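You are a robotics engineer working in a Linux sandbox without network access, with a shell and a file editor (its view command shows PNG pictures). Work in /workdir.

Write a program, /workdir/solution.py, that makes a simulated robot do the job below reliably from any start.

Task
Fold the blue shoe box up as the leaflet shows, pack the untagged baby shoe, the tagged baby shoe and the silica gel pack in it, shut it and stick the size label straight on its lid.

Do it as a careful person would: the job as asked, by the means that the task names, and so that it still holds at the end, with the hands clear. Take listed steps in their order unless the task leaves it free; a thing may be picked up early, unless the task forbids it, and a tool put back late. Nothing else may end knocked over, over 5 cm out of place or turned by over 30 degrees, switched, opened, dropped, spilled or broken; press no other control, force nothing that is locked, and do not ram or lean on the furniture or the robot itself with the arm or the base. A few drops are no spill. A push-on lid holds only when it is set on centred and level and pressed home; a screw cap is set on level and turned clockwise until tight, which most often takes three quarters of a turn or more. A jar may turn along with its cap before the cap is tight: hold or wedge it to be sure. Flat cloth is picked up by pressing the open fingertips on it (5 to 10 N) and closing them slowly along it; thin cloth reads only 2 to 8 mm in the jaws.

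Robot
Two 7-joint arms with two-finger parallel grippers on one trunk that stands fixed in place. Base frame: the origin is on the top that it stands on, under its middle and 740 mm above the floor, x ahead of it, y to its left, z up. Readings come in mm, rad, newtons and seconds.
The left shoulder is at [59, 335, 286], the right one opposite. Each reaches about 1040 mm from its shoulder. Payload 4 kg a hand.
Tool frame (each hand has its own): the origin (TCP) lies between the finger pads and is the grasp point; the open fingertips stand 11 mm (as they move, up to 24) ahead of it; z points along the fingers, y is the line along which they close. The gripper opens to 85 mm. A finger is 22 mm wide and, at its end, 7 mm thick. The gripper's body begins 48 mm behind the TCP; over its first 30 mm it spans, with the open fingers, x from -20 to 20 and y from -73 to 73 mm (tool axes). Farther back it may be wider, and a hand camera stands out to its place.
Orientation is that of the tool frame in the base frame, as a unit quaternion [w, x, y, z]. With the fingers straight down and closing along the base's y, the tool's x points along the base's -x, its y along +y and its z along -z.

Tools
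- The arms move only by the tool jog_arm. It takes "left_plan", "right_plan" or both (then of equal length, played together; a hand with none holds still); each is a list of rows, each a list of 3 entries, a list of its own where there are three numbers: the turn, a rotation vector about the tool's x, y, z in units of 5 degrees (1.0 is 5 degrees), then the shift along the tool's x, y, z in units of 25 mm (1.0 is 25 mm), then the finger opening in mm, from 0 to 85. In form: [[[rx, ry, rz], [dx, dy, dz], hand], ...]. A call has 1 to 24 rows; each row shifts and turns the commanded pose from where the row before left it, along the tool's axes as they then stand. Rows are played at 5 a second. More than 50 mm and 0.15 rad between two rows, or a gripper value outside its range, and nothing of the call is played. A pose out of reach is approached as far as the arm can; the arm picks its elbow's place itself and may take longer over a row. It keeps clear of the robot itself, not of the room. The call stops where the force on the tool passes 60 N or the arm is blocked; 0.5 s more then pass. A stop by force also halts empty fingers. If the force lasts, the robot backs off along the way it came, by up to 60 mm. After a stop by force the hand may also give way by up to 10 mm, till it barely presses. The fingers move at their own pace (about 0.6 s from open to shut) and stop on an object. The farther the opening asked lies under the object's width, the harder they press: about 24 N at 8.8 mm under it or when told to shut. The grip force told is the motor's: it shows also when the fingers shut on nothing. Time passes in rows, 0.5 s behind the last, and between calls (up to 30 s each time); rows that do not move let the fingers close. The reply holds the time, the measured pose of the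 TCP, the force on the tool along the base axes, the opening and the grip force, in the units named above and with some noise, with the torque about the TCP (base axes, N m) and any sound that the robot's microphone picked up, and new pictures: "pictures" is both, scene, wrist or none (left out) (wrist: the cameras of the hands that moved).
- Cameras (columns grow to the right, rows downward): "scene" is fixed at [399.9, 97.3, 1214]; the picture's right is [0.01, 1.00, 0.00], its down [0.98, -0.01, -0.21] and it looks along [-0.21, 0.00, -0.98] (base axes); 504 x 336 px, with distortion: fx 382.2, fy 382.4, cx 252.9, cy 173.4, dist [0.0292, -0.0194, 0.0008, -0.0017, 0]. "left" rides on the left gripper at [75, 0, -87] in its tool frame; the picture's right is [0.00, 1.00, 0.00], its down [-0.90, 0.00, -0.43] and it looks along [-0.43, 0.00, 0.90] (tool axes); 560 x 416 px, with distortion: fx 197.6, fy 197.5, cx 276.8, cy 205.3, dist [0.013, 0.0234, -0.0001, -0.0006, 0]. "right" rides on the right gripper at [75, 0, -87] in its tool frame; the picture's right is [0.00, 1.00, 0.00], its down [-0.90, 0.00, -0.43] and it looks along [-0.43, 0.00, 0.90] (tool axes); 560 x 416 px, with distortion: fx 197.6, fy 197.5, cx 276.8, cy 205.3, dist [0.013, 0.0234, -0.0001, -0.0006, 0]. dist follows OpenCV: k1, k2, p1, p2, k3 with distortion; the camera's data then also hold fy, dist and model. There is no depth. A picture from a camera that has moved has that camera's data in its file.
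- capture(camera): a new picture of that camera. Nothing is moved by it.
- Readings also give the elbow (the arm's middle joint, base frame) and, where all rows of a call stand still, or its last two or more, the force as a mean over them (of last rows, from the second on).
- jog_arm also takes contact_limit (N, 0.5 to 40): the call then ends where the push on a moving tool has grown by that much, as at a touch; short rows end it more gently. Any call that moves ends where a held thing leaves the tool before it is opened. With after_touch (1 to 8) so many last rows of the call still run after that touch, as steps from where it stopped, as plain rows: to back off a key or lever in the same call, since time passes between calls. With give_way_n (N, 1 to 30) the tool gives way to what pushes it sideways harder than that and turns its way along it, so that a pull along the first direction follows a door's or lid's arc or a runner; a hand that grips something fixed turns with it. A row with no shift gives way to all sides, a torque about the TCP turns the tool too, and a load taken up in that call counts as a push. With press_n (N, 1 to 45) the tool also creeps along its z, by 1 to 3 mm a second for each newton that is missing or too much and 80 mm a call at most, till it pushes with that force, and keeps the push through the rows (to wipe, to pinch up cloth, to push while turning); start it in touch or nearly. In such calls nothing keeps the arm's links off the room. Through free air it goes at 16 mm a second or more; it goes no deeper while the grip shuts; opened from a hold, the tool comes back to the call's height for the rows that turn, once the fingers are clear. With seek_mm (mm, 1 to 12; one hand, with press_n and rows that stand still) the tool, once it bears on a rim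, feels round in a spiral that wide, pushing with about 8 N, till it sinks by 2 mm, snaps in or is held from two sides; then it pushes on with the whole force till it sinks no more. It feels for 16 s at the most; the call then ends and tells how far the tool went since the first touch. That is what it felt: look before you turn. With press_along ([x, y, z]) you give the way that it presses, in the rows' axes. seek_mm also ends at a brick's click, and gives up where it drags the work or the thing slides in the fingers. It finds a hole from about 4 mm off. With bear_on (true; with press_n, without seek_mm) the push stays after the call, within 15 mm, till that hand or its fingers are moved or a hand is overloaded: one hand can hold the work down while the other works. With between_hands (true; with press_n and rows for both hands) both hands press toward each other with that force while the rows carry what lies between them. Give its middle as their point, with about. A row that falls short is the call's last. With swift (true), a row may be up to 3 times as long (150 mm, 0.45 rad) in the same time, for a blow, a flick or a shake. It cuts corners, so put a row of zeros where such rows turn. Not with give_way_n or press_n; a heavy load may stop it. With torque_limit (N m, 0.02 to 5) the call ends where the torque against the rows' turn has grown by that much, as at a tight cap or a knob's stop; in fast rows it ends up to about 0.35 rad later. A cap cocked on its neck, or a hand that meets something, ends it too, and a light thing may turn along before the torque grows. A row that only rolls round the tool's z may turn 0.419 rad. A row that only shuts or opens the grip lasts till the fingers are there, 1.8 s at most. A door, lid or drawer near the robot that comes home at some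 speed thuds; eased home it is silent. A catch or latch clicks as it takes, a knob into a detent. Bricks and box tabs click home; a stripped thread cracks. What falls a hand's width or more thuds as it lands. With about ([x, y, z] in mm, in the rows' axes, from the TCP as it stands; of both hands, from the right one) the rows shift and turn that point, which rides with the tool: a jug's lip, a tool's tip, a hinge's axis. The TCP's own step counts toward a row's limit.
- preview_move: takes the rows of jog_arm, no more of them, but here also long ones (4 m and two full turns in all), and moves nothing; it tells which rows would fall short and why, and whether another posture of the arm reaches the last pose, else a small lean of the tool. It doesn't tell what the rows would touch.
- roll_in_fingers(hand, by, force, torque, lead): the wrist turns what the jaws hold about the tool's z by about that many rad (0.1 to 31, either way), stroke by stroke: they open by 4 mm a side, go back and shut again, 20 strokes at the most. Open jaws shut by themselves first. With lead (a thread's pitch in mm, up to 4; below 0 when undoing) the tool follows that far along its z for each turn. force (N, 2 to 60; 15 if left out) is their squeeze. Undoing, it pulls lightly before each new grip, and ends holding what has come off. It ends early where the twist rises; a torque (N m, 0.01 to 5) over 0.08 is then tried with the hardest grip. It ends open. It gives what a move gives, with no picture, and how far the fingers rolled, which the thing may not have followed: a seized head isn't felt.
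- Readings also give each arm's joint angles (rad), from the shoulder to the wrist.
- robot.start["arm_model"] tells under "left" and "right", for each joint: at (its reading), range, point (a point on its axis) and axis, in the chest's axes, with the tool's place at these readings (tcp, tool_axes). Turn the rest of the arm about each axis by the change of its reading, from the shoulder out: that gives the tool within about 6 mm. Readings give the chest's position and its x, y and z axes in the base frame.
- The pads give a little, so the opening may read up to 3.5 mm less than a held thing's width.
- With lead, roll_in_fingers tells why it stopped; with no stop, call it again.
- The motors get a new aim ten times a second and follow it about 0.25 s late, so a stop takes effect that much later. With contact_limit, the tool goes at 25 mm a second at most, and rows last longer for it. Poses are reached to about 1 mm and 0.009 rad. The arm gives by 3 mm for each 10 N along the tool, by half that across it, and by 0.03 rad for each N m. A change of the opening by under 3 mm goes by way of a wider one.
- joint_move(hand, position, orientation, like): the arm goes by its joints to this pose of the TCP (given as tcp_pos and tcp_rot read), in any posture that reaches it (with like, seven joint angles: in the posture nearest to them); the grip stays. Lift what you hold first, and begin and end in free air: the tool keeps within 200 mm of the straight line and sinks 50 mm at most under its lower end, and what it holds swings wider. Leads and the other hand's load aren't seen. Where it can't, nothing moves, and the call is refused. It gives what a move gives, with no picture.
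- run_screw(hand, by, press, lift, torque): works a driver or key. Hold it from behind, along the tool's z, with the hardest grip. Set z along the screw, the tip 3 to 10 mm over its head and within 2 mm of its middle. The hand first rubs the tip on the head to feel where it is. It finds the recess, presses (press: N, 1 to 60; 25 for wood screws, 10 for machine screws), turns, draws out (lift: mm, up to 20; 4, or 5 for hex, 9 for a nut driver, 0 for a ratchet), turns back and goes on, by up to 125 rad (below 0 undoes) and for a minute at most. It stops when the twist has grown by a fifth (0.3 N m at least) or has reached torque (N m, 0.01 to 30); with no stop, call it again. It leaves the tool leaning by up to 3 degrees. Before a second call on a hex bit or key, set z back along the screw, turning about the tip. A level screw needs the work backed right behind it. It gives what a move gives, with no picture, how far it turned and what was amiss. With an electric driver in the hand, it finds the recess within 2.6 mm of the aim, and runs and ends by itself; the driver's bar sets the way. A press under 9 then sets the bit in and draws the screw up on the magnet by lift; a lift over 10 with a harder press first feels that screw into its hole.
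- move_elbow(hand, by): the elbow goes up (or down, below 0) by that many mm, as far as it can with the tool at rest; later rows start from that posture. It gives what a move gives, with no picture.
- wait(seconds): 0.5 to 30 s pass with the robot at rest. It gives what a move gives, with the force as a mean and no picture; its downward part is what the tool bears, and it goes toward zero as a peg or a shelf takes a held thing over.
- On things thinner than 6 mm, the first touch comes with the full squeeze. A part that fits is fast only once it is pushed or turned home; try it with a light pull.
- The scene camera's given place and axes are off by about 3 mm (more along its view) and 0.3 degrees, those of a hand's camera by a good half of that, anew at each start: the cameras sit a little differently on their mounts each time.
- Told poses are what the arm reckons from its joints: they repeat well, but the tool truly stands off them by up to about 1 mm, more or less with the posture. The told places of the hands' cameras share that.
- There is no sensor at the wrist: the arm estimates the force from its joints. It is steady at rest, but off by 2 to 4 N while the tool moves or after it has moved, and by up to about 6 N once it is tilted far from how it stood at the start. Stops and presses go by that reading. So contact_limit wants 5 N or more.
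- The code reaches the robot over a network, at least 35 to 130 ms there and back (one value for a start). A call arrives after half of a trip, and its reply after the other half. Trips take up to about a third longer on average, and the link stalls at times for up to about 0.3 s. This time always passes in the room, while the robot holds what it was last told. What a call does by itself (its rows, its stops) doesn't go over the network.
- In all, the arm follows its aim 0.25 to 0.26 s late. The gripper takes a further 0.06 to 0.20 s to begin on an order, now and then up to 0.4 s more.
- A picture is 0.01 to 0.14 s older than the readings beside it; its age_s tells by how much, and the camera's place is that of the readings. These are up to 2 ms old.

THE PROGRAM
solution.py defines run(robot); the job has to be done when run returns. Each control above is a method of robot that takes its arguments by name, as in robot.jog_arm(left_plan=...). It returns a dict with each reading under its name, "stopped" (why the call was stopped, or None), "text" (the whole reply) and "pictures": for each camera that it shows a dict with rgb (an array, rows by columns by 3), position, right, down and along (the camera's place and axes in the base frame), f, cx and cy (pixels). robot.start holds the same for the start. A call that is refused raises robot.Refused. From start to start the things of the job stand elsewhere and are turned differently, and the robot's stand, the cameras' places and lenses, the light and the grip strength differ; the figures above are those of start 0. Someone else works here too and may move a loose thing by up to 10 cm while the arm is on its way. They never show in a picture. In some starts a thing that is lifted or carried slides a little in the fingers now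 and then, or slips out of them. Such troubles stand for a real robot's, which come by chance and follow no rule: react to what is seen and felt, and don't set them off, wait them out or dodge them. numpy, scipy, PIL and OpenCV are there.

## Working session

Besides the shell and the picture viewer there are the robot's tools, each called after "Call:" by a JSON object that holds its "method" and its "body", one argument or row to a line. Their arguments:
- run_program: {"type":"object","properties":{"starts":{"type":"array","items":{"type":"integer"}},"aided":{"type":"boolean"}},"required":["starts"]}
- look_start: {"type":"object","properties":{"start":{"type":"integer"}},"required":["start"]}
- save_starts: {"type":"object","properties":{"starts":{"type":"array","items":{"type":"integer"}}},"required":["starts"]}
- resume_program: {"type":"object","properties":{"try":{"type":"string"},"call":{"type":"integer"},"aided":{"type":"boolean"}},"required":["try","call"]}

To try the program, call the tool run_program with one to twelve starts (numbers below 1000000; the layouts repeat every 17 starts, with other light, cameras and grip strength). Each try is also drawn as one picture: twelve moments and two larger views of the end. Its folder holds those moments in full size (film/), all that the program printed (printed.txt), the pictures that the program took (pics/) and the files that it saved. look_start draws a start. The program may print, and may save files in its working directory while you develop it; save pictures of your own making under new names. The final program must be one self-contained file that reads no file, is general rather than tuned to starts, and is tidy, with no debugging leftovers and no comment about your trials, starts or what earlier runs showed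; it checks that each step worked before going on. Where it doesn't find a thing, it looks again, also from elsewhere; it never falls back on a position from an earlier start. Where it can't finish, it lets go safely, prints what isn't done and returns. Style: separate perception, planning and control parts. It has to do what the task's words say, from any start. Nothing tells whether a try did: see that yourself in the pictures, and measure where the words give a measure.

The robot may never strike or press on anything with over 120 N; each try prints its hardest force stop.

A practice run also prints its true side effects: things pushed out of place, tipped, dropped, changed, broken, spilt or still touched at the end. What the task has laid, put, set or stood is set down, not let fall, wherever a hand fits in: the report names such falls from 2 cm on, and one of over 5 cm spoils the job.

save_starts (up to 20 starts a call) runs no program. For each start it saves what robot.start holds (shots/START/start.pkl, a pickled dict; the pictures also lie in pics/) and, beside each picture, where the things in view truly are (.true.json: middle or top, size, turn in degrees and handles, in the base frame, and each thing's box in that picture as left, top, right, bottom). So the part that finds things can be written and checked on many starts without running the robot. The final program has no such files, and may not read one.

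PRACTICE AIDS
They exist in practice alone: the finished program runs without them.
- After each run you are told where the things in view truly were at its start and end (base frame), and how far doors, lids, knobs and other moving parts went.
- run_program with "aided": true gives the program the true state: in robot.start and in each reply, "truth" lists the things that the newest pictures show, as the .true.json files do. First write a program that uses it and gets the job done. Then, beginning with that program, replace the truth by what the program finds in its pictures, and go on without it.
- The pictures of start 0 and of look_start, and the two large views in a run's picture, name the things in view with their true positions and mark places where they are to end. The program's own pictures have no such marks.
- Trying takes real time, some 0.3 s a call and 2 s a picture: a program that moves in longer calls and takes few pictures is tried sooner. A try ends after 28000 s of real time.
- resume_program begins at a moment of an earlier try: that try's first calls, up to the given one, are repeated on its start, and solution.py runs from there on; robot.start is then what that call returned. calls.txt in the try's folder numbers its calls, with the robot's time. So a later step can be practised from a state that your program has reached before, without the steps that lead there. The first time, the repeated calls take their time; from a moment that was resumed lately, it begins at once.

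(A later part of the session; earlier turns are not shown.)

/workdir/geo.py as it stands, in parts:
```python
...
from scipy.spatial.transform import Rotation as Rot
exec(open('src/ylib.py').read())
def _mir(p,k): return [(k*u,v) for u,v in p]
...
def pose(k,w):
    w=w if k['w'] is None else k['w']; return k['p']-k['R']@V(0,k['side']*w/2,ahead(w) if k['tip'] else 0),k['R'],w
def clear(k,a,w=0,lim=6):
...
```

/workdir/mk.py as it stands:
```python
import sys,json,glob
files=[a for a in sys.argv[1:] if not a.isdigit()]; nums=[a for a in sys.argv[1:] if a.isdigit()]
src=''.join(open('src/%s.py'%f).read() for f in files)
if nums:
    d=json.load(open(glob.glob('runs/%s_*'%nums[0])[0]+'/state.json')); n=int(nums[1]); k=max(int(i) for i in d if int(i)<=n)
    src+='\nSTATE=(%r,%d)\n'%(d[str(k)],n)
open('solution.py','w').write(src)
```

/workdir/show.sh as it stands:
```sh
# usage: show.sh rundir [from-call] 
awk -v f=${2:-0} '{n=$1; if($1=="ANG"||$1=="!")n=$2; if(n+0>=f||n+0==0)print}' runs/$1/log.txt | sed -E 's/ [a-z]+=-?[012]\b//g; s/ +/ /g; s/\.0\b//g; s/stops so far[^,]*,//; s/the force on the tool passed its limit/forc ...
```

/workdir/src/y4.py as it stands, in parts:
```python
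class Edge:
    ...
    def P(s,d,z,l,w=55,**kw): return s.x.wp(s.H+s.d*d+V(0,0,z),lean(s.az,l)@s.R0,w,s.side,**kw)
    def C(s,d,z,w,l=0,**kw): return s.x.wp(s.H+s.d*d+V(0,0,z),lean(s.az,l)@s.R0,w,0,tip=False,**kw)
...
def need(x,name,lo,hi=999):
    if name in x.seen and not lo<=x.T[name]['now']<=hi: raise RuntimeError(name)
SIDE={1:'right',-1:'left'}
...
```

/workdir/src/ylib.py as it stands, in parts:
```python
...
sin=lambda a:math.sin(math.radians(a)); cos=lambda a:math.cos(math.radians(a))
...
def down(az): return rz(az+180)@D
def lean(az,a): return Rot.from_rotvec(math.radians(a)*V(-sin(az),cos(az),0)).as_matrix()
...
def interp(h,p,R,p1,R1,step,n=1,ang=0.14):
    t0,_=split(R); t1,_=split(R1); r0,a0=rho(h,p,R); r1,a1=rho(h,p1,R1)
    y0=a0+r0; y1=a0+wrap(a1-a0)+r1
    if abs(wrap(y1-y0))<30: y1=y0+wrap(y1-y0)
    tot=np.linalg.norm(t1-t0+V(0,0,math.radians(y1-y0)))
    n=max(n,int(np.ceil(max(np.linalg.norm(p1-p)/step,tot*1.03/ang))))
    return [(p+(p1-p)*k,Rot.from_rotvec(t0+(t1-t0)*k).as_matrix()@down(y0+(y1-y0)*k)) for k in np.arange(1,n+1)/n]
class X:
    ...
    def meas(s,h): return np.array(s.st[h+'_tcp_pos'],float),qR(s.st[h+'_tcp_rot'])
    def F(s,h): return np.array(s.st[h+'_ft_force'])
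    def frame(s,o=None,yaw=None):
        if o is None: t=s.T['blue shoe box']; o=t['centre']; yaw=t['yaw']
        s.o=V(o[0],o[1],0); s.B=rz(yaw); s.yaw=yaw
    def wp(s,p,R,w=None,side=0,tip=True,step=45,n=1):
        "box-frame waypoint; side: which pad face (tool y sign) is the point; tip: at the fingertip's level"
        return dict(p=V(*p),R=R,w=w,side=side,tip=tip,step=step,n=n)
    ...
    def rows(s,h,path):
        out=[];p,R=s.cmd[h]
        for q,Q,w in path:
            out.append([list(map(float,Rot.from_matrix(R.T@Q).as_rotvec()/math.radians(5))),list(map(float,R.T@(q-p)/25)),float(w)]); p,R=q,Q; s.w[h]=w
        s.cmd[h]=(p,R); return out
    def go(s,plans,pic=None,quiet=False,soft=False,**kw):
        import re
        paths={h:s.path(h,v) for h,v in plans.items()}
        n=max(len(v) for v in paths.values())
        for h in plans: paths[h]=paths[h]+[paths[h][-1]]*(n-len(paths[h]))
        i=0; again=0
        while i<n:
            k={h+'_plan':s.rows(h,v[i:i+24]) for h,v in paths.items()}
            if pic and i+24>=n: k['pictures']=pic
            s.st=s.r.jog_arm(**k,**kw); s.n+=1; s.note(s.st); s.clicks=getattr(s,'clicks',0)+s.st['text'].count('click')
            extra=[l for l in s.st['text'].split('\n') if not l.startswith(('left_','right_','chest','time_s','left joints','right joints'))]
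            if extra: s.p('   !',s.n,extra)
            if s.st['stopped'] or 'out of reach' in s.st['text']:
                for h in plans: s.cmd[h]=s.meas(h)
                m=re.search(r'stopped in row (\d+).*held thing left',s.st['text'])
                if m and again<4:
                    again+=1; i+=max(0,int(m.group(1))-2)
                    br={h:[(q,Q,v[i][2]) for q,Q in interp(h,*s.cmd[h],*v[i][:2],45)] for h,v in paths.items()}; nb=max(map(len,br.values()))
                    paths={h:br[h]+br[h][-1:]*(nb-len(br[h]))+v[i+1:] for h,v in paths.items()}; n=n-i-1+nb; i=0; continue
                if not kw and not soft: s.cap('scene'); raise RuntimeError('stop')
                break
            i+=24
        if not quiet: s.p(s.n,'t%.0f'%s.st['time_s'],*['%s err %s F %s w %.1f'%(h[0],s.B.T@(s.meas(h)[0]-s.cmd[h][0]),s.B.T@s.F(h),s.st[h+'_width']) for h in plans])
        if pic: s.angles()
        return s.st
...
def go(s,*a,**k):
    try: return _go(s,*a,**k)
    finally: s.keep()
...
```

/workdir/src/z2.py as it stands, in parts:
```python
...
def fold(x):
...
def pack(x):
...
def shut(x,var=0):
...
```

```bash
cd /workdir && sh show.sh 047_start67 | head -8; echo; sh show.sh 047_start33 24 | head -42 | grep -v "^2[0-9]\|^3[0-5]"; echo;  sh show.sh 047_start50 24 | head -46| grep -v "^2[0-9]\|^3[0-5]"; for s in 16 33 50; do sh show.sh 047_start$s | head -3; done
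```

```text
3 t10 r err [-0.2 0.6 8.7] F [-6.1 3.1 18.2] w 0
5 t14 l err [-0. 0.1 -0.3] F [-0.5 0.6 -0.2] w 55.1
6 t16 l err [-0.3 -0.6 0.3] F [ 0.3 -0.6 0.1] w 55.1
 ANG 6 box [274, 91, 2] 89 0
7 t20 l err [-0.3 0.1 0.2] F [0.6 1. 1.3] w 55.1
 ANG 7 box [274, 91, 2] 89 0
9 t35 l err [ 0.4 -1.1 0.1] F [-1.2 0.6 1.3] w 40.5
 ANG 9 box [274, 91, 2] 89 0

 ANG 24 bw=86 fw~=85 lfe=-9 rbe=166 box [421, 63, 2] 90 0
 ANG 25 bw=86 fw~=85 lfe=-9 rfe=-9 box [421, 63, 2] 90 0
 ANG 26 bw~=87 fw=82 lfe=-9 rbe=89 rfe=156 box [421, 63, 2] 90 0
 ANG 27 bw~=87 fw~=81 lfe=-9 rbe=89 rfe=80 box [421, 63, 2] 90 0
 ANG 31 bw=86 fw~=81 lfe=-9 rbe=89 riw=17 box [421, 61, 2] 90 0
 ANG 32 bw~=87 fw~=81 lfe=-9 rbe=89 rfe=80 riw=61 row=14 rwt=14 box [421, 61, 2] 90 0
 ANG 33 bw~=87 fw~=80 lfe=-9 rbe=89 rfe=84 riw=46 row=67 rwt=6 box [421, 61, 2] 90 0
 ANG 34 bw=87 fw=80 lfe=-9 riw=35 box [421, 61, 2] 90 0
37 t110 l err [-0.1 1. 0.2] F [1.2 1.9 1.9] w 72.9
 ANG 37 bw~=87 fw~=79 lfe=-9 rbe=90 rfe=89 riw=90 row=87 rwt=10 box [421, 61, 2] 90 0
38 t112 l err [0.4 0.2 0.3] F [2. 1.1 1.3] w 42.8
 ANG 38 bw~=87 fw~=79 lfe=-9 rbe=90 rfe=90 riw=110 row=90 rwt=10 box [421, 61, 2] 90 0
39 t113 l err [0.2 0.1 3.2] F [ 0.5 -0.4 6.4] w 34.7
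 ANG 39 fw=79 lfe=-9 rfe=90 riw=125 row=90 rwt=16 box [421, 62, 2] 90 0
40 t115 l err [-5.9 -0.1 7. ] F [-9.2 3.7 15.3] w 28.3
 ANG 40 fw=80 lfe=-9 rfe=90 riw=124 row=90 rwt=28 box [421, 62, 2] 90 0
41 t117 l err [-1.1 -2.8 6.6] F [-2. -0.8 16.7] w 14.7
42 t118 l err [ 0.8 -2.2 3.9] F [ 1.7 -2.5 8.8] w 10.8
43 t119 l err [ 1.3 -2.3 12.7] F [ 7.2 3.1 29.5] w 9.9
44 t120 l err [ 0.9 -2.2 22.6] F [ 5.5 8.7 52.2] w 9.9
 ANG 44 bw~=87 fw=83 lfe=-9 rbe=90 rfe=90 riw=114 row=90 rwt=65 box [422, 62, 2] 90 0
45 t122 l err [ 1.3 -1.8 2.1] F [ 1.3 -1.4 5.9] w 9.7
46 t123 l err [ 0.6 -1.3 -0.2] F [ 0.3 -2.5 1.5] w 14.5
47 t124 l err [ 1.6 -0.9 -0.2] F [ 3.2 -2.6 2.1] w 9.2
48 t125 l err [ 1.5 -1.1 11.5] F [ 4.3 4.4 26.3] w 9.2
 ! 49 ['heard: click, click', 'stopped in row 3 (left hand): the held thing left the tool
 ! 50 ['stopped in row 2 (left hand): the held thing left the tool
 ! 51 ['stopped in row 2 (left hand): the held thing left the tool
 ! 52 ['stopped in row 2 (left hand): the held thing left the tool
53 t131 l err [ 1.7 -1.3 20.4] F [ 9. 11.5 52.4] w 9.2
 ANG 53 bw~=87 fw=85 lfe=-9 rbe=90 rfe=90 riw=89 row=90 rwt=91 box [421, 62, 3] 91 1
54 t132 l err [ 1.5 -1.4 0.1] F [2.1 2. 7.7] w 9.7

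 ANG 24 bw=88 fw~=85 lbe=55 lfe=-8 rbe=167 box [421, 61, 2] 90 0
 ANG 25 bw=88 fw~=85 lbe=55 lfe=-8 rfe=-8 box [422, 61, 2] 90 0
 ANG 26 bw~=88 fw=81 lbe=55 lfe=-8 rbe=90 rfe=156 box [422, 61, 2] 90 0
 ANG 27 bw~=88 fw~=80 lbe=55 lfe=-8 rfe=80 box [422, 61, 2] 90 0
 ANG 31 bw=88 fw~=80 lbe=55 lfe=-8 riw=17 box [422, 61, 2] 90 0
 ANG 32 bw~=88 fw~=80 lbe=55 lfe=-8 rbe=90 rfe=80 riw=58 row=16 rwt=14 box [422, 61, 2] 90 0
 ANG 33 bw~=88 fw~=79 lbe=55 lfe=-8 rfe=85 riw=36 row=73 rwt=4 box [422, 61, 2] 90 0
 ANG 34 bw=88 fw~=79 lbe=55 lfe=-8 riw=32 box [422, 61, 2] 90 0
37 t110 l err [ 0.4 -0.2 1.2] F [-1.7 0.6 3.6] w 72
 ANG 37 bw~=88 fw~=78 lbe=55 rbe=90 rfe=89 riw=89 row=87 rwt=10 box [422, 61, 2] 90 0
38 t112 l err [ 0.5 -0.6 2. ] F [-0.5 -0.4 5.6] w 42.8
 ANG 38 bw~=88 fw~=78 lbe=55 lfe=-8 rbe=90 rfe=90 riw=107 row=90 rwt=10 box [422, 61, 2] 90 0
39 t113 l err [ 0.2 -1.2 5.6] F [ 0.7 -0.9 12.2] w 34.9
 ANG 39 bw~=88 fw~=78 lbe=55 lfe=-8 rbe=90 rfe=90 riw=123 row=90 rwt=14 box [422, 61, 2] 90 0
40 t115 l err [-5.5 -1.5 12.4] F [-8.8 4.2 24.6] w 28.8
 ANG 40 bw~=88 fw~=79 lbe=55 lfe=-8 rbe=90 rfe=90 riw=121 row=90 rwt=27 box [422, 61, 2] 90 0
 ! 41 [' the hardest at 70 N', 'stopped in row 3 (left hand): force at 70 N 
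41 t116 l err [0. 0. 0.] F [-2.4 1.1 1.7] w 23.7
 ! 42 [' the hardest at 70 N', 'stopped in row 3 (left hand): force at 61 N 
42 t118 l err [0. 0. 0.] F [-2.5 1.9 0.2] w 18.8
 ! 43 [' the hardest at 70 N']
43 t119 l err [-2. -6.7 13.4] F [ 3. -2.7 25.1] w 12.5
 ! 44 [' the hardest at 70 N']
44 t120 l err [-1.3 -6.6 23.1] F [ 3.5 2.1 47.1] w 10.8
 ANG 44 bw~=87 fw~=83 lbe=56 lfe=-8 rbe=90 rfe=90 riw=122 row=90 rwt=56 box [424, 59, 2] 89 0
 ! 45 [' the hardest at 70 N']
45 t122 l err [ 0. -2.1 2.6] F [-0.4 -3.4 2.2] w 10.4
 ! 46 [' the hardest at 70 N']
46 t123 l err [-0.2 -0. 0.7] F [-1. -1. -0.6] w 14.4
 ! 47 [' the hardest at 70 N']
47 t125 l err [ 1.1 -0.5 0.7] F [ 1.5 -0.2 1.4] w 9.2
 ! 48 [' the hardest at 70 N']
48 t126 l err [ 1.1 -0.4 13.4] F [ 4. 8. 28.8] w 9.2
 ! 49 [' the hardest at 70 N']
49 t127 l err [ 1.1 -0.7 23.7] F [ 6.9 11.3 51.7] w 9.2
 ANG 49 bw~=87 fw~=83 lbe=55 lfe=-8 rbe=90 rfe=90 riw=119 row=90 rwt=61 box [421, 61, 2] 90 0
3 t10 r err [ 0.6 -1.2 8.9] F [-4.5 2.4 20.8] w 0
5 t14 l err [ 2. -6.4 -0.2] F [ 2.5 -9.9 -2.8] w 56.4
6 t16 l err [ 0.7 0.7 -0.8] F [-0.4 2.2 0.4] w 55.2
3 t10 r err [ 0.2 -0.4 8.9] F [-6.6 2.7 20. ] w 0
5 t14 l err [ 2.2 -5.6 0.3] F [ 3.7 -8.4 -2. ] w 57.3
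6 t16 l err [0.7 1.3 0.4] F [-0.1 0.5 0.5] w 55.2
3 t10 r err [ 0.3 -0.5 8.4] F [-2.3 1.4 17.7] w 0
5 t14 l err [ 1.8 -5.4 0.5] F [ 1.3 -7.4 -0.4] w 56.4
6 t16 l err [0.3 0. 0.9] F [-1.2 -0.1 0.7] w 55.2
```

```bash
cd /workdir && python - <<'E'
s=open('src/ylib.py').read()
s=s.replace("""                for h in plans: s.cmd[h]=s.meas(h)
""","""                idle={h:s.cmd[h] for h in s.cmd if h not in paths}
                for h in (s.cmd if s.st['stopped'] else plans): s.cmd[h]=s.meas(h)
                for h,c in idle.items():
                    if np.linalg.norm(c[0]-s.cmd[h][0])>2.5:
                        st=s.st; s.r.jog_arm(**{h+'_plan':s.rows(h,[(q,Q,s.w[h]) for q,Q in interp(h,*s.cmd[h],*c,8)])}); s.n+=1
""").replace("'left joints','right joints'))]","'left joints','right joints','stops so far'))]")
open('src/ylib.py','w').write(s)
s=open('src/z3.py').read()
s+='''
def stage1(s,h,top=50,pre=None):
    x=s.x; L=s.L
    for attempt in range(3):
        want=9+2*attempt; d=L-7
        x.go({h:[s.P(L+9,-.7,6,step=6),s.P(d,-.7,6,step=5)]},quiet=1)
        for i in range(4):
            p,R=x.meas(h); edge=d+(x.B.T@(p-x.cmd[h][0]))@s.d; f=(x.B.T@x.F(h))@s.d; x.p('  edge %.1f d %.1f f %.1f fz %.1f'%(edge,d,f,x.F(h)[2]))
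            gap=want/1.55-(edge-d)
            if gap<.8: break
            d-=gap+.5; x.go({h:[s.P(d,-.7,6,step=5)]},quiet=1)
        pre=edge-d; off=edge-L
        r=lambda t:L-np.interp(t,[0,12,40,70],[pre,pre+1.5,pre+1.5,5])
        arc=[s.P(off+r(t)*cos(t),r(t)*sin(t),6) for t in (1.5,3.5,6,10,15,21,28,35,42,50,58) if t<=top]
        x.go({h:arc[:6]})
        if np.linalg.norm(x.meas(h)[0]-x.cmd[h][0])>2.5: break
        x.go({h:[s.P(L+9,25,6)]},pic='scene')
    else: raise RuntimeError('edge')
    x.go({h:arc[6:]+[s.P((L+16)*cos(top-5),(L+16)*sin(top-5),10),s.P(L+9,45,20)]},quiet=1)
Edge.stage1=stage1
def front_ear(x,A,k):
    R=down(90-90*k); side=-1 if R[1,1]>0 else 1
    O=lambda u,v,w,z=46,**kw:x.wp((k*u,v,z),R,w,side,**kw)
    x.go({A:[O(150,-180,56,120),O(138,-180,56),O(138,-125,56,step=25),O(134,-82,58,step=15),O(108,-82,58,step=12),O(106,-68.5,45,n=2),O(72,-68.5,45,step=12),O(72,-68.5,30),O(72,-68.5,16,n=4)]},pic='scene')
    x.go({A:[O(72,-68.5,30),O(72,-68.5,45,n=2),O(104,-68.5,45,step=12),O(130,-78,54,step=12),O(134,-78,54,120)]},pic='scene')
def plunge(x,A,k,top=14):
    e=Edge(x,(0,-5),90-90*k,0,-90); C=lambda z,w,**kw:e.C(109.8-w/2,z,w,**kw); c=x.clicks
    x.go({A:[C(z,w) for z,w in ((58,33),(50,32),(43,31),(37,30))]},pic='scene',soft=True)
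    x.go({A:[C(z,w) for z,w in ((32,30),(27,29),(22,28),(top+2,27))]},pic='scene',soft=True)
    x.go({A:[C(top+2,w,n=2) for w in (23.5,20,16.5)]},pic='scene',soft=True)
    x.go({A:[C(top,w,n=2) for w in (13,)]+[e.C(104.5,top-3,9,n=3)]},pic='scene',soft=True)
    x.go({A:[e.C(104.5,33,9,n=3)]},pic='scene',soft=True)
    for w in (8.7,8.0,9.2,7.5):
        x.go({A:[e.C(104.5,33,14,n=3),e.C(104.5,20,13,n=2),e.C(104.5,14,w,n=2),e.C(104.5,9,w,n=2)]},pic='scene',soft=True)
        x.go({A:[e.C(104.5,33,w,n=3)]},pic='scene',soft=True)
        if x.clicks>c: return
    raise RuntimeError('no click')
_roll=roll; _latch=latch
def roll(x,A,k):
    if not x.plunge: return _roll(x,A,k)
    e=Edge(x,(0,-5),90-90*k,0,-90)
    I=lambda u,z,l,w,**kw:x.wp((k*u,-5,z),lean(e.az,l)@e.R0,w,-e.side,**kw)
    x.go({A:[I(235,95,15,0),I(175,95,15,0,step=20),I(135,105,15,0,step=15),I(105,110,12,0,step=15),I(84,104,8,0,step=12),I(70,92,0,0,step=12),I(66,82,-8,0,n=3)]},quiet=1)
    x.go({A:[I(66,82,-8,w) for w in range(6,73,6)]+[I(66,80,0,72),I(66,78,8,72)]},quiet=1)
    x.go({A:[I(*p) for p in [(66,78,12,62),(66,77,12,53),(66,76,12,45),(66,72,10,44),(66,66,8,44),(67,60,6,43),(69,54,4,41),(72,48,2,38),(76,43,0,34)]]},pic='scene',soft=True)
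def latch(x,A,k): return plunge(x,A,k) if x.plunge else _latch(x,A,k)
'''
open('src/z3.py','w').write(s)
E
cat > src/m.py <<'E'
def run(robot):
    x=X(robot); var={1190:0,915:1,1533:2,1021:3}.get(int(robot.start['pictures']['scene']['position'][0]),4)
    x.early=True; x.T_back=94; x.plunge=var!=0
    try:
        fold(x)
        if var in (0,2): pack(x)
        shut(x)
    except RuntimeError as e: x.p('ABORT',e)
E
cat > t2.py <<'E'
from geo import *
k=1;R=down(0); side=-1 if R[1,1]>0 else 1
O=lambda u,v,w,z=46,**kw:wp((k*u,v,z),R,w,side,**kw)
for q,e in [(O(138,-180,56),-45),(O(138,-125,56),0),(O(134,-82,58),70),(O(108,-82,58),97),(O(106,-68.5,45),100),(O(72,-68.5,45),140),(O(72,-68.5,16),167)]:
    print(pose(q,0)[0],clear(q,{'fw':88,'bw':88,'rfe':e,'rbe':90},lim=8))
E
python t2.py; python mk.py ylib y4 y5 y7 z1 z2 z3 m
```

```text
[ 138.  -152.    65.9] pad-/rfe -1
[138.  -97.   65.9] pad-/rfe -1
[134.  -53.   65.5] pad-/rfe -1
[108.  -53.   65.5] pad-/rfe -1
[106.  -46.   67.9] pad+/fw -1, pad+/rfe -0, pad-/rfe -1
[ 72.  -46.   67.9] pad+/fw -1, pad-/rfe 4
[ 72.  -60.5  70.3] pad+/fw -1, pad+/rfe 3, pad-/rfe 4
```

```bash
cd /workdir && sed -i 's/O(150,-180,56,120),O(138,-180,56)/O(140,-196,56,120),O(136,-196,56)/' src/z3.py && python mk.py ylib y4 y5 y7 z1 z2 z3 m
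```

```text
(no output)
```

Call:
{"method": "run_program", "body": {
  "starts": [16,33,50,67],
  "aided": true
}}

```text
start 16: the program ran to its end; ended at 148 s after 65 calls; force stops 0; side effects: shoebox left back ear is still touched; shoebox left side is still touched; picture: runs/048_start16/film.png
truly, at the start (base frame, mm): blue shoe box middle [276.0, 90.0, 2.0], turned 88.0 degrees; untagged baby shoe middle [356.0, -306.0, 31.0], turned -113.0 degrees; blue shoe box inside top [272.0, 90.0, 3.0], turned 88.0 degrees; tagged baby shoe middle [11.0, -168.0, 31.0], turned 103.0 degrees; silica gel pack middle [157.0, -242.0, 13.0], turned 171.0 degrees; size label middle [327.0, 458.0, 75.0], turned 124.0 degrees; shoe strap middle [363.0, -309.0, 46.0], turned to -0.0 degrees (shut 0.0, open 110.0); blue shoe box front wall middle [380.0, 87.0, 2.0], turned to 0.0 degrees (shut 90.0, open 0.0); blue shoe box right front ear middle [382.0, 222.0, 2.0], turned to -0.0 degrees (shut 90.0, open 0.0); blue shoe box left front ear middle [375.0, -48.0, 2.0], turned to -0.0 degrees (shut 90.0, open 0.0); blue shoe box right outer wall middle [280.0, 236.0, 2.0], turned to -0.0 degrees (shut 90.0, open 0.0); blue shoe box left inner wall middle [270.0, -137.0, 2.0], turned to 0.0 degrees (shut 90.0, open 0.0); blue shoe box right wall top middle [281.0, 277.0, 2.0], turned to 0.0 degrees (shut 90.0, open 0.0); blue shoe box left wall top middle [271.0, -97.0, 2.0], turned to 0.0 degrees (shut 90.0, open 0.0); blue shoe box right inner wall middle [282.0, 317.0, 2.0], turned to 0.0 degrees (shut 90.0, open 0.0); blue shoe box left outer wall middle [272.0, -56.0, 2.0], turned to -0.0 degrees (shut 90.0, open 0.0)
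truly, at the end (base frame, mm): blue shoe box middle [418.0, 63.0, 2.0], turned 92.0 degrees; untagged baby shoe middle [356.0, -306.0, 31.0], turned -113.0 degrees; blue shoe box inside top [414.0, 62.0, 3.0], turned 92.0 degrees; tagged baby shoe middle [11.0, -168.0, 31.0], turned 103.0 degrees; silica gel pack middle [157.0, -242.0, 13.0], turned 171.0 degrees; size label middle [327.0, 458.0, 75.0], turned 124.0 degrees; blue shoe box left back ear middle [376.0, -61.0, 40.0], turned to 56.0 degrees (shut 90.0, open 0.0); blue shoe box left outer wall middle [422.0, -83.0, 1.0], turned to -0.1 degrees (shut 90.0, open 0.0); blue shoe box right back ear middle [375.0, 167.0, 41.0], turned to 88.7 degrees (shut 90.0, open 0.0); blue shoe box right outer wall middle [414.0, 208.0, 2.0], turned to 0.1 degrees (shut 90.0, open 0.0); blue shoe box left wall top middle [423.0, -124.0, 2.0], turned to 1.5 degrees (shut 90.0, open 0.0); blue shoe box right front ear middle [482.0, 200.0, 38.0], turned to 0.7 degrees (shut 90.0, open 0.0); blue shoe box right wall top middle [412.0, 249.0, 2.0], turned to 1.6 degrees (shut 90.0, open 0.0); blue shoe box left inner wall middle [425.0, -164.0, 3.0], turned to 1.2 degrees (shut 90.0, open 0.0); blue shoe box left front ear middle [511.0, -62.0, 37.0], turned to -43.6 degrees (shut 90.0, open 0.0); blue shoe box right inner wall middle [412.0, 279.0, 27.0], turned to 41.6 degrees (shut 90.0, open 0.0)
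truly, parts that move: shoe strap turns from 0 (shut) to 110 (open) degrees: -0 at the start, -0 to -0 on the way, -0 at the end; blue shoe box front wall turns from 90 (shut) to 0 (open) degrees: 0 at the start, 0 to 146.4 on the way, 86.8 at the end; blue shoe box right front ear turns from 90 (shut) to 0 (open) degrees: -0 at the start, -27.2 to 11.2 on the way, 0.7 at the end; blue shoe box left front ear turns from 90 (shut) to 0 (open) degrees: -0 at the start, -75.2 to -0 on the way, -43.6 at the end; blue shoe box right outer wall turns from 90 (shut) to 0 (open) degrees: -0 at the start, -2.7 to 2.1 on the way, 0.1 at the end; blue shoe box left inner wall turns from 90 (shut) to 0 (open) degrees: 0 at the start, 0 to 1.2 on the way, 1.2 at the end; blue shoe box right wall top turns from 90 (shut) to 0 (open) degrees: 0 at the start, -1.1 to 15.9 on the way, 1.6 at the end; blue shoe box left wall top turns from 90 (shut) to 0 (open) degrees: 0 at the start, 0 to 2.9 on the way, 1.5 at the end

start 33: the program ran to its end; ended at 155 s after 66 calls; force stops 0; side effects: shoebox left back ear is still touched; shoebox left side is still touched; picture: runs/048_start33/film.png
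truly, at the start (base frame, mm): blue shoe box middle [276.0, 90.0, 2.0], turned 88.0 degrees; untagged baby shoe middle [356.0, -306.0, 31.0], turned -113.0 degrees; blue shoe box inside top [272.0, 90.0, 3.0], turned 88.0 degrees; tagged baby shoe middle [11.0, -168.0, 31.0], turned 103.0 degrees; silica gel pack middle [157.0, -242.0, 13.0], turned 171.0 degrees; size label middle [327.0, 458.0, 75.0], turned 124.0 degrees; shoe strap middle [363.0, -309.0, 46.0], turned to -0.0 degrees (shut 0.0, open 110.0); blue shoe box front wall middle [380.0, 87.0, 2.0], turned to 0.0 degrees (shut 90.0, open 0.0); blue shoe box right front ear middle [382.0, 222.0, 2.0], turned to -0.0 degrees (shut 90.0, open 0.0); blue shoe box left front ear middle [375.0, -48.0, 2.0], turned to -0.0 degrees (shut 90.0, open 0.0); blue shoe box left inner wall middle [270.0, -137.0, 2.0], turned to 0.0 degrees (shut 90.0, open 0.0); blue shoe box left wall top middle [271.0, -97.0, 2.0], turned to 0.0 degrees (shut 90.0, open 0.0); blue shoe box right outer wall middle [280.0, 236.0, 2.0], turned to -0.0 degrees (shut 90.0, open 0.0); blue shoe box left outer wall middle [272.0, -56.0, 2.0], turned to -0.0 degrees (shut 90.0, open 0.0); blue shoe box right wall top middle [281.0, 277.0, 2.0], turned to 0.0 degrees (shut 90.0, open 0.0); blue shoe box right inner wall middle [282.0, 317.0, 2.0], turned to 0.0 degrees (shut 90.0, open 0.0)
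truly, at the end (base frame, mm): blue shoe box middle [416.0, 62.0, 2.0], turned 94.0 degrees; untagged baby shoe middle [356.0, -306.0, 31.0], turned -113.0 degrees; blue shoe box inside top [412.0, 61.0, 3.0], turned 94.0 degrees; tagged baby shoe middle [11.0, -168.0, 31.0], turned 103.0 degrees; silica gel pack middle [157.0, -242.0, 13.0], turned 171.0 degrees; size label middle [327.0, 458.0, 75.0], turned 124.0 degrees; blue shoe box left back ear middle [379.0, -64.0, 40.0], turned to 53.9 degrees (shut 90.0, open 0.0); blue shoe box left outer wall middle [425.0, -84.0, 1.0], turned to -0.0 degrees (shut 90.0, open 0.0); blue shoe box right back ear middle [370.0, 165.0, 40.0], turned to 88.6 degrees (shut 90.0, open 0.0); blue shoe box right outer wall middle [407.0, 207.0, 2.0], turned to 0.3 degrees (shut 90.0, open 0.0); blue shoe box left wall top middle [428.0, -125.0, 2.0], turned to 1.1 degrees (shut 90.0, open 0.0); blue shoe box right front ear middle [476.0, 201.0, 38.0], turned to 1.6 degrees (shut 90.0, open 0.0); blue shoe box right wall top middle [404.0, 248.0, 2.0], turned to 1.9 degrees (shut 90.0, open 0.0); blue shoe box left inner wall middle [430.0, -165.0, 2.0], turned to 0.1 degrees (shut 90.0, open 0.0); blue shoe box left front ear middle [513.0, -60.0, 36.0], turned to -40.8 degrees (shut 90.0, open 0.0); blue shoe box right inner wall middle [402.0, 278.0, 28.0], turned to 41.3 degrees (shut 90.0, open 0.0)
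truly, parts that move: shoe strap turns from 0 (shut) to 110 (open) degrees: -0 at the start, -0 to -0 on the way, -0 at the end; blue shoe box front wall turns from 90 (shut) to 0 (open) degrees: 0 at the start, 0 to 144.8 on the way, 85.4 at the end; blue shoe box right front ear turns from 90 (shut) to 0 (open) degrees: -0 at the start, -22.7 to 1.7 on the way, 1.6 at the end; blue shoe box left front ear turns from 90 (shut) to 0 (open) degrees: -0 at the start, -72.3 to -0 on the way, -40.8 at the end; blue shoe box left inner wall turns from 90 (shut) to 0 (open) degrees: 0 at the start, 0 to 0.1 on the way, 0.1 at the end; blue shoe box left wall top turns from 90 (shut) to 0 (open) degrees: 0 at the start, 0 to 1.3 on the way, 1.1 at the end; blue shoe box right outer wall turns from 90 (shut) to 0 (open) degrees: -0 at the start, -0 to 2.2 on the way, 0.3 at the end; blue shoe box left outer wall turns from 90 (shut) to 0 (open) degrees: -0 at the start, -1.7 to 0.1 on the way, -0 at the end

start 50: the program ran to its end; ended at 152 s after 63 calls; force stops 0; side effects: shoebox left back ear is still touched; shoebox left side is still touched; picture: runs/048_start50/film.png
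truly, at the start (base frame, mm): blue shoe box middle [276.0, 90.0, 2.0], turned 88.0 degrees; untagged baby shoe middle [356.0, -306.0, 31.0], turned -113.0 degrees; blue shoe box inside top [272.0, 90.0, 3.0], turned 88.0 degrees; tagged baby shoe middle [11.0, -168.0, 31.0], turned 103.0 degrees; silica gel pack middle [157.0, -242.0, 13.0], turned 171.0 degrees; size label middle [327.0, 458.0, 75.0], turned 124.0 degrees; blue shoe box right front ear middle [382.0, 222.0, 2.0], turned to -0.0 degrees (shut 90.0, open 0.0); blue shoe box front wall middle [380.0, 87.0, 2.0], turned to 0.0 degrees (shut 90.0, open 0.0); blue shoe box right outer wall middle [280.0, 236.0, 2.0], turned to -0.0 degrees (shut 90.0, open 0.0); shoe strap middle [363.0, -309.0, 46.0], turned to -0.0 degrees (shut 0.0, open 110.0); blue shoe box right wall top middle [281.0, 277.0, 2.0], turned to 0.0 degrees (shut 90.0, open 0.0); blue shoe box left front ear middle [375.0, -48.0, 2.0], turned to -0.0 degrees (shut 90.0, open 0.0); blue shoe box right inner wall middle [282.0, 317.0, 2.0], turned to 0.0 degrees (shut 90.0, open 0.0); blue shoe box right back ear middle [177.0, 228.0, 2.0], turned to 0.0 degrees (shut 90.0, open 0.0); blue shoe box back wall middle [172.0, 93.0, 2.0], turned to -0.0 degrees (shut 90.0, open 0.0); blue shoe box left outer wall middle [272.0, -56.0, 2.0], turned to -0.0 degrees (shut 90.0, open 0.0)
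truly, at the end (base frame, mm): blue shoe box middle [417.0, 66.0, 2.0], turned 92.0 degrees; untagged baby shoe middle [356.0, -306.0, 31.0], turned -113.0 degrees; blue shoe box inside top [413.0, 66.0, 3.0], turned 92.0 degrees; tagged baby shoe middle [11.0, -168.0, 31.0], turned 103.0 degrees; silica gel pack middle [157.0, -242.0, 13.0], turned 171.0 degrees; size label middle [327.0, 458.0, 75.0], turned 124.0 degrees; blue shoe box left back ear middle [378.0, -59.0, 39.0], turned to 53.4 degrees (shut 90.0, open 0.0); blue shoe box left outer wall middle [423.0, -80.0, 1.0], turned to -0.1 degrees (shut 90.0, open 0.0); blue shoe box right back ear middle [374.0, 169.0, 39.0], turned to 89.8 degrees (shut 90.0, open 0.0); blue shoe box right outer wall middle [410.0, 212.0, 2.0], turned to 0.2 degrees (shut 90.0, open 0.0); blue shoe box left wall top middle [424.0, -121.0, 2.0], turned to 1.1 degrees (shut 90.0, open 0.0); blue shoe box right front ear middle [480.0, 204.0, 38.0], turned to 1.6 degrees (shut 90.0, open 0.0); blue shoe box right wall top middle [409.0, 253.0, 2.0], turned to 1.9 degrees (shut 90.0, open 0.0); blue shoe box left inner wall middle [426.0, -161.0, 2.0], turned to 0.1 degrees (shut 90.0, open 0.0); blue shoe box left front ear middle [510.0, -59.0, 36.0], turned to -36.8 degrees (shut 90.0, open 0.0); blue shoe box front wall middle [487.0, 69.0, 39.0], turned to 83.9 degrees (shut 90.0, open 0.0)
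truly, parts that move: blue shoe box right front ear turns from 90 (shut) to 0 (open) degrees: -0 at the start, -17.5 to 1.7 on the way, 1.6 at the end; blue shoe box front wall turns from 90 (shut) to 0 (open) degrees: 0 at the start, 0 to 142.9 on the way, 83.9 at the end; blue shoe box right outer wall turns from 90 (shut) to 0 (open) degrees: -0 at the start, -0 to 2.2 on the way, 0.2 at the end; shoe strap turns from 0 (shut) to 110 (open) degrees: -0 at the start, -0 to -0 on the way, -0 at the end; blue shoe box right wall top turns from 90 (shut) to 0 (open) degrees: 0 at the start, -1.1 to 16 on the way, 1.9 at the end; blue shoe box left front ear turns from 90 (shut) to 0 (open) degrees: -0 at the start, -65 to -0 on the way, -36.8 at the end; blue shoe box right inner wall turns from 90 (shut) to 0 (open) degrees: 0 at the start, 0 to 77.2 on the way, 43.3 at the end; blue shoe box right back ear turns from 90 (shut) to 0 (open) degrees: 0 at the start, 0 to 166.7 on the way, 89.8 at the end

start 67: the program ran to its end; ended at 163 s after 68 calls; force stops 0; side effects: shoebox left back ear is still touched; shoebox left side is still touched; picture: runs/048_start67/film.png
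truly, at the start (base frame, mm): blue shoe box middle [276.0, 90.0, 2.0], turned 88.0 degrees; untagged baby shoe middle [356.0, -306.0, 31.0], turned -113.0 degrees; blue shoe box inside top [272.0, 90.0, 3.0], turned 88.0 degrees; tagged baby shoe middle [11.0, -168.0, 31.0], turned 103.0 degrees; silica gel pack middle [157.0, -242.0, 13.0], turned 171.0 degrees; size label middle [327.0, 458.0, 75.0], turned 124.0 degrees; shoe strap middle [363.0, -309.0, 46.0], turned to -0.0 degrees (shut 0.0, open 110.0); blue shoe box left front ear middle [375.0, -48.0, 2.0], turned to -0.0 degrees (shut 90.0, open 0.0); blue shoe box left inner wall middle [270.0, -137.0, 2.0], turned to 0.0 degrees (shut 90.0, open 0.0); blue shoe box left wall top middle [271.0, -97.0, 2.0], turned to 0.0 degrees (shut 90.0, open 0.0); blue shoe box right front ear middle [382.0, 222.0, 2.0], turned to -0.0 degrees (shut 90.0, open 0.0); blue shoe box left outer wall middle [272.0, -56.0, 2.0], turned to -0.0 degrees (shut 90.0, open 0.0); blue shoe box front wall middle [380.0, 87.0, 2.0], turned to 0.0 degrees (shut 90.0, open 0.0); blue shoe box right outer wall middle [280.0, 236.0, 2.0], turned to -0.0 degrees (shut 90.0, open 0.0); blue shoe box right wall top middle [281.0, 277.0, 2.0], turned to 0.0 degrees (shut 90.0, open 0.0); blue shoe box right inner wall middle [282.0, 317.0, 2.0], turned to 0.0 degrees (shut 90.0, open 0.0)
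truly, at the end (base frame, mm): blue shoe box middle [424.0, 61.0, 2.0], turned 89.0 degrees; untagged baby shoe middle [356.0, -306.0, 31.0], turned -113.0 degrees; blue shoe box inside top [420.0, 61.0, 3.0], turned 89.0 degrees; tagged baby shoe middle [11.0, -168.0, 31.0], turned 103.0 degrees; silica gel pack middle [157.0, -242.0, 13.0], turned 171.0 degrees; size label middle [327.0, 458.0, 75.0], turned 124.0 degrees; blue shoe box left back ear middle [380.0, -60.0, 39.0], turned to 56.6 degrees (shut 90.0, open 0.0); blue shoe box left outer wall middle [422.0, -85.0, 1.0], turned to -0.0 degrees (shut 90.0, open 0.0); blue shoe box right back ear middle [388.0, 166.0, 39.0], turned to 90.4 degrees (shut 90.0, open 0.0); blue shoe box right outer wall middle [426.0, 207.0, 2.0], turned to 0.0 degrees (shut 90.0, open 0.0); blue shoe box left wall top middle [421.0, -126.0, 2.0], turned to 0.9 degrees (shut 90.0, open 0.0); blue shoe box right front ear middle [495.0, 195.0, 38.0], turned to 1.1 degrees (shut 90.0, open 0.0); blue shoe box right wall top middle [427.0, 248.0, 2.0], turned to 0.5 degrees (shut 90.0, open 0.0); blue shoe box left inner wall middle [421.0, -166.0, 2.0], turned to -0.0 degrees (shut 90.0, open 0.0); blue shoe box right inner wall middle [427.0, 280.0, 25.0], turned to 39.0 degrees (shut 90.0, open 0.0); blue shoe box left front ear middle [517.0, -63.0, 35.0], turned to -54.6 degrees (shut 90.0, open 0.0)
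truly, parts that move: shoe strap turns from 0 (shut) to 110 (open) degrees: -0 at the start, -0 to -0 on the way, -0 at the end; blue shoe box left front ear turns from 90 (shut) to 0 (open) degrees: -0 at the start, -98.7 to -0 on the way, -54.6 at the end; blue shoe box left inner wall turns from 90 (shut) to 0 (open) degrees: 0 at the start, 0 to 0 on the way, -0 at the end; blue shoe box left wall top turns from 90 (shut) to 0 (open) degrees: 0 at the start, 0 to 1.3 on the way, 0.9 at the end; blue shoe box right front ear turns from 90 (shut) to 0 (open) degrees: -0 at the start, -19.7 to 7.1 on the way, 1.1 at the end; blue shoe box left outer wall turns from 90 (shut) to 0 (open) degrees: -0 at the start, -0.8 to 0.5 on the way, -0 at the end; blue shoe box front wall turns from 90 (shut) to 0 (open) degrees: 0 at the start, 0 to 143.7 on the way, 112.1 at the end; blue shoe box right outer wall turns from 90 (shut) to 0 (open) degrees: -0 at the start, -1.1 to 3.1 on the way, 0 at the end
```

```bash
cd /workdir; sh show.sh 048_start50 26
```

```text
 edge 71.8 d 67.5 f 7.9 fz 0.1
 edge 70 d 65.5 f 8.6 fz 0.5
 edge 69.6 d 63.7 f 9.6 fz 0.9
 edge 57.5 d 56 f 3.5 fz -2.1
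 edge 55.8 d 51.2 f 8.4 fz -1.1
 edge 54.7 d 49.5 f 9.9 fz 0.4
26 t72 l err [ 0.6 -0.1 1.1] F [-0.2 0.7 0.4] w 0
 ANG 26 bw=87 fw=85 lbe=55 lfe=-6 rfe=-6 box [421, 61, 2] 90 0
28 t78 l err [ 0.5 -0.9 1.3] F [-0.7 -3.9 2.3] w 0
 ANG 28 bw=87 fw~=84 lbe=56 lfe=-6 rbe=167 box [421, 61, 2] 90 0
29 t80 l err [ 0.1 -0.5 0.7] F [-1.5 0.2 1.4] w 0
 ANG 29 bw=87 fw~=84 lbe=56 lfe=-6 rfe=-6 box [421, 61, 2] 90 0
31 t89 l err [ 1. -0.9 1. ] F [-0.9 -1.4 1.7] w 16
 ANG 31 bw~=87 fw=107 lbe=55 lfe=-42 rbe=90 box [413, 62, 2] 93 0
32 t92 l err [ 1.4 -0.1 1.2] F [-2.5 -1.5 2.1] w 54
 ANG 32 bw=87 fw~=85 lbe=55 lfe=-37 rbe=90 box [411, 64, 2] 93 0
33 t95 l err [ 1.1 -0.3 1. ] F [-1. 0.7 0.7] w 55.2
 edge 78.4 d 72 f 11.2 fz 2.6
35 t99 l err [ 6.8 -1.7 2.5] F [10.4 -0.3 4.5] w 56.8
37 t104 l err [ 0.3 -0.2 1.1] F [-1.5 -0.4 -1.5] w 55.2
 ANG 37 bw~=87 fw~=85 lbe=55 lfe=-37 rbe=90 riw=77 rwt=16 box [414, 64, 2] 93 0
38 t107 l err [ 0.9 -0.3 1.4] F [-1.8 0.7 0.4] w 10.4
 ANG 38 bw~=87 fw~=84 lbe=55 lfe=-37 rbe=90 box [414, 64, 2] 93 0
39 t109 l err [ 1.2 -0.7 0.5] F [-3.8 -0. 2.6] w 0
 ANG 39 bw=87 fw=84 lbe=55 lfe=-37 riw=43 box [414, 64, 2] 93 0
42 t120 l err [ 0.4 -0.8 1.8] F [-1.2 1.5 1.3] w 33.6
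 ANG 42 bw~=87 fw=84 lbe=55 lfe=-37 rbe=90 box [414, 64, 2] 93 0
43 t121 l err [0.8 0. 1.1] F [-2.4 -0.1 0.2] w 30.8
 ANG 43 bw~=87 fw=84 lbe=55 lfe=-37 rbe=90 box [414, 64, 2] 93 0
44 t123 l err [-1.1 -0.6 10.2] F [-4.2 2.9 20.5] w 27.2
 ANG 44 bw~=87 fw=84 lbe=55 lfe=-37 rbe=90 box [414, 64, 2] 93 0
 ! 45 ['stopped in row 2 (left hand): the held thing left the tool
47 t127 l err [-3.9 -1.2 10.8] F [-4.9 4.8 27.3] w 16.8
 ANG 47 bw~=87 fw=84 lbe=54 lfe=-37 rbe=90 box [415, 64, 2] 93 0
48 t129 l err [-4.6 -2.2 15.6] F [-3.3 7.8 38.6] w 8.8
 ANG 48 bw~=87 fw=84 lbe=54 lfe=-37 rbe=90 box [415, 64, 2] 92 0
 ! 49 ['stopped in row 3 (left hand): the held thing left the tool
51 t132 l err [ 0.2 0.4 -0.1] F [-1.8 -0.3 1.9] w 7.6
 ANG 51 bw~=87 fw=84 lbe=54 lfe=-37 rbe=90 box [416, 65, 2] 92 0
52 t135 l err [ 0.3 -0.4 17.6] F [ 3. 8. 43.6] w 8.8
 ANG 52 bw~=87 fw=84 lbe=54 lfe=-37 rbe=90 box [416, 65, 2] 92 0
 ! 53 ['stopped in row 3 (left hand): the held thing left the tool
55 t138 l err [-0.1 0.2 0.5] F [-3.1 0.1 2.7] w 7.6
 ANG 55 bw~=87 fw=84 lbe=54 lfe=-37 rbe=90 box [416, 65, 2] 92 0
56 t141 l err [-0.2 -0.3 17.6] F [ 2.6 11.8 42.6] w 8
 ANG 56 bw~=87 fw=84 lbe=54 lfe=-37 rbe=90 box [416, 65, 2] 92 0
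 ! 57 ['stopped in row 3 (left hand): the held thing left the tool
59 t144 l err [ 0.1 -0.3 0.5] F [-1.7 0.1 0.6] w 7.1
 ANG 59 bw~=87 fw=84 lbe=53 lfe=-37 rbe=90 box [416, 66, 2] 92 0
60 t147 l err [-0.1 -0.9 17.7] F [ 1.7 8.1 42.2] w 9.2
 ANG 60 bw~=87 fw=84 lbe=53 lfe=-37 rbe=90 box [416, 66, 2] 92 0
61 t148 l err [ 0.2 -0.2 0.2] F [-0.3 -2. 1. ] w 8.8
 ANG 61 bw~=87 fw=84 lbe=53 lfe=-37 rbe=90 box [416, 66, 2] 92 0
62 t151 l err [ 0.2 -1. 17.6] F [ 2. 7.2 41.6] w 8
 ANG 62 bw~=87 fw=84 lbe=53 lfe=-37 rbe=90 box [417, 66, 2] 92 0
63 t152 l err [-0.2 -0. -0.3] F [-2.5 0.1 1.5] w 7.6
 ANG 63 bw~=87 fw=84 lbe=53 lfe=-37 rbe=90 box [417, 66, 2] 92 0
ABORT no click
```

```bash
cd /workdir && cat >> src/z3.py <<'E'
def front_ear(x,A,k):
    wp=x.wp; R0=down(-90); out=90-90*k; x.frame()
    c=lambda f,r=42,o=15:(k*(105+r*cos(f)+o*sin(f)),-67.5+r*sin(f)-o*cos(f))
    Rf=lambda f:lean(90,8*min(1,max(0,(f-60)/90)))@lean(out,25)@R0
    x.go({A:[wp((*c(-40,50,30),110),Rf(0),0),wp((*c(-40,50,30),16),Rf(0))]+[wp((*c(f),16),Rf(f)) for f in list(range(-30,121,15))+[105,90,75,60]]+[wp((*c(60,42,28),100),Rf(60))]},pic='scene')
    R=down(90-90*k); side=-1 if R[1,1]>0 else 1
    O=lambda u,v,w,z=46,**kw:x.wp((k*u,v,z),R,w,side,**kw)
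    x.go({A:[O(165,-84,58,110),O(165,-84,58),O(108,-84,58,step=12),O(106,-68.5,45,n=2),O(72,-68.5,45,step=12),O(72,-68.5,30),O(72,-68.5,16,n=4)]},pic='scene')
    x.go({A:[O(72,-68.5,30),O(72,-68.5,45,n=2),O(104,-68.5,45,step=12),O(130,-78,54,step=12),O(134,-78,54,120)]},pic='scene'); need(x,SIDE[k]+' front ear',70); x.frame()
_raise=raise_side
def raise_side(x,A,k): _raise(x,A,k); need(x,SIDE[k]+' outer wall',35); x.frame()
E
sed -i 's/want=9+2\*attempt/want=8+2.5*attempt/' src/z3.py; python mk.py ylib y4 y5 y7 z1 z2 z3 m
```

```text
(no output)
```

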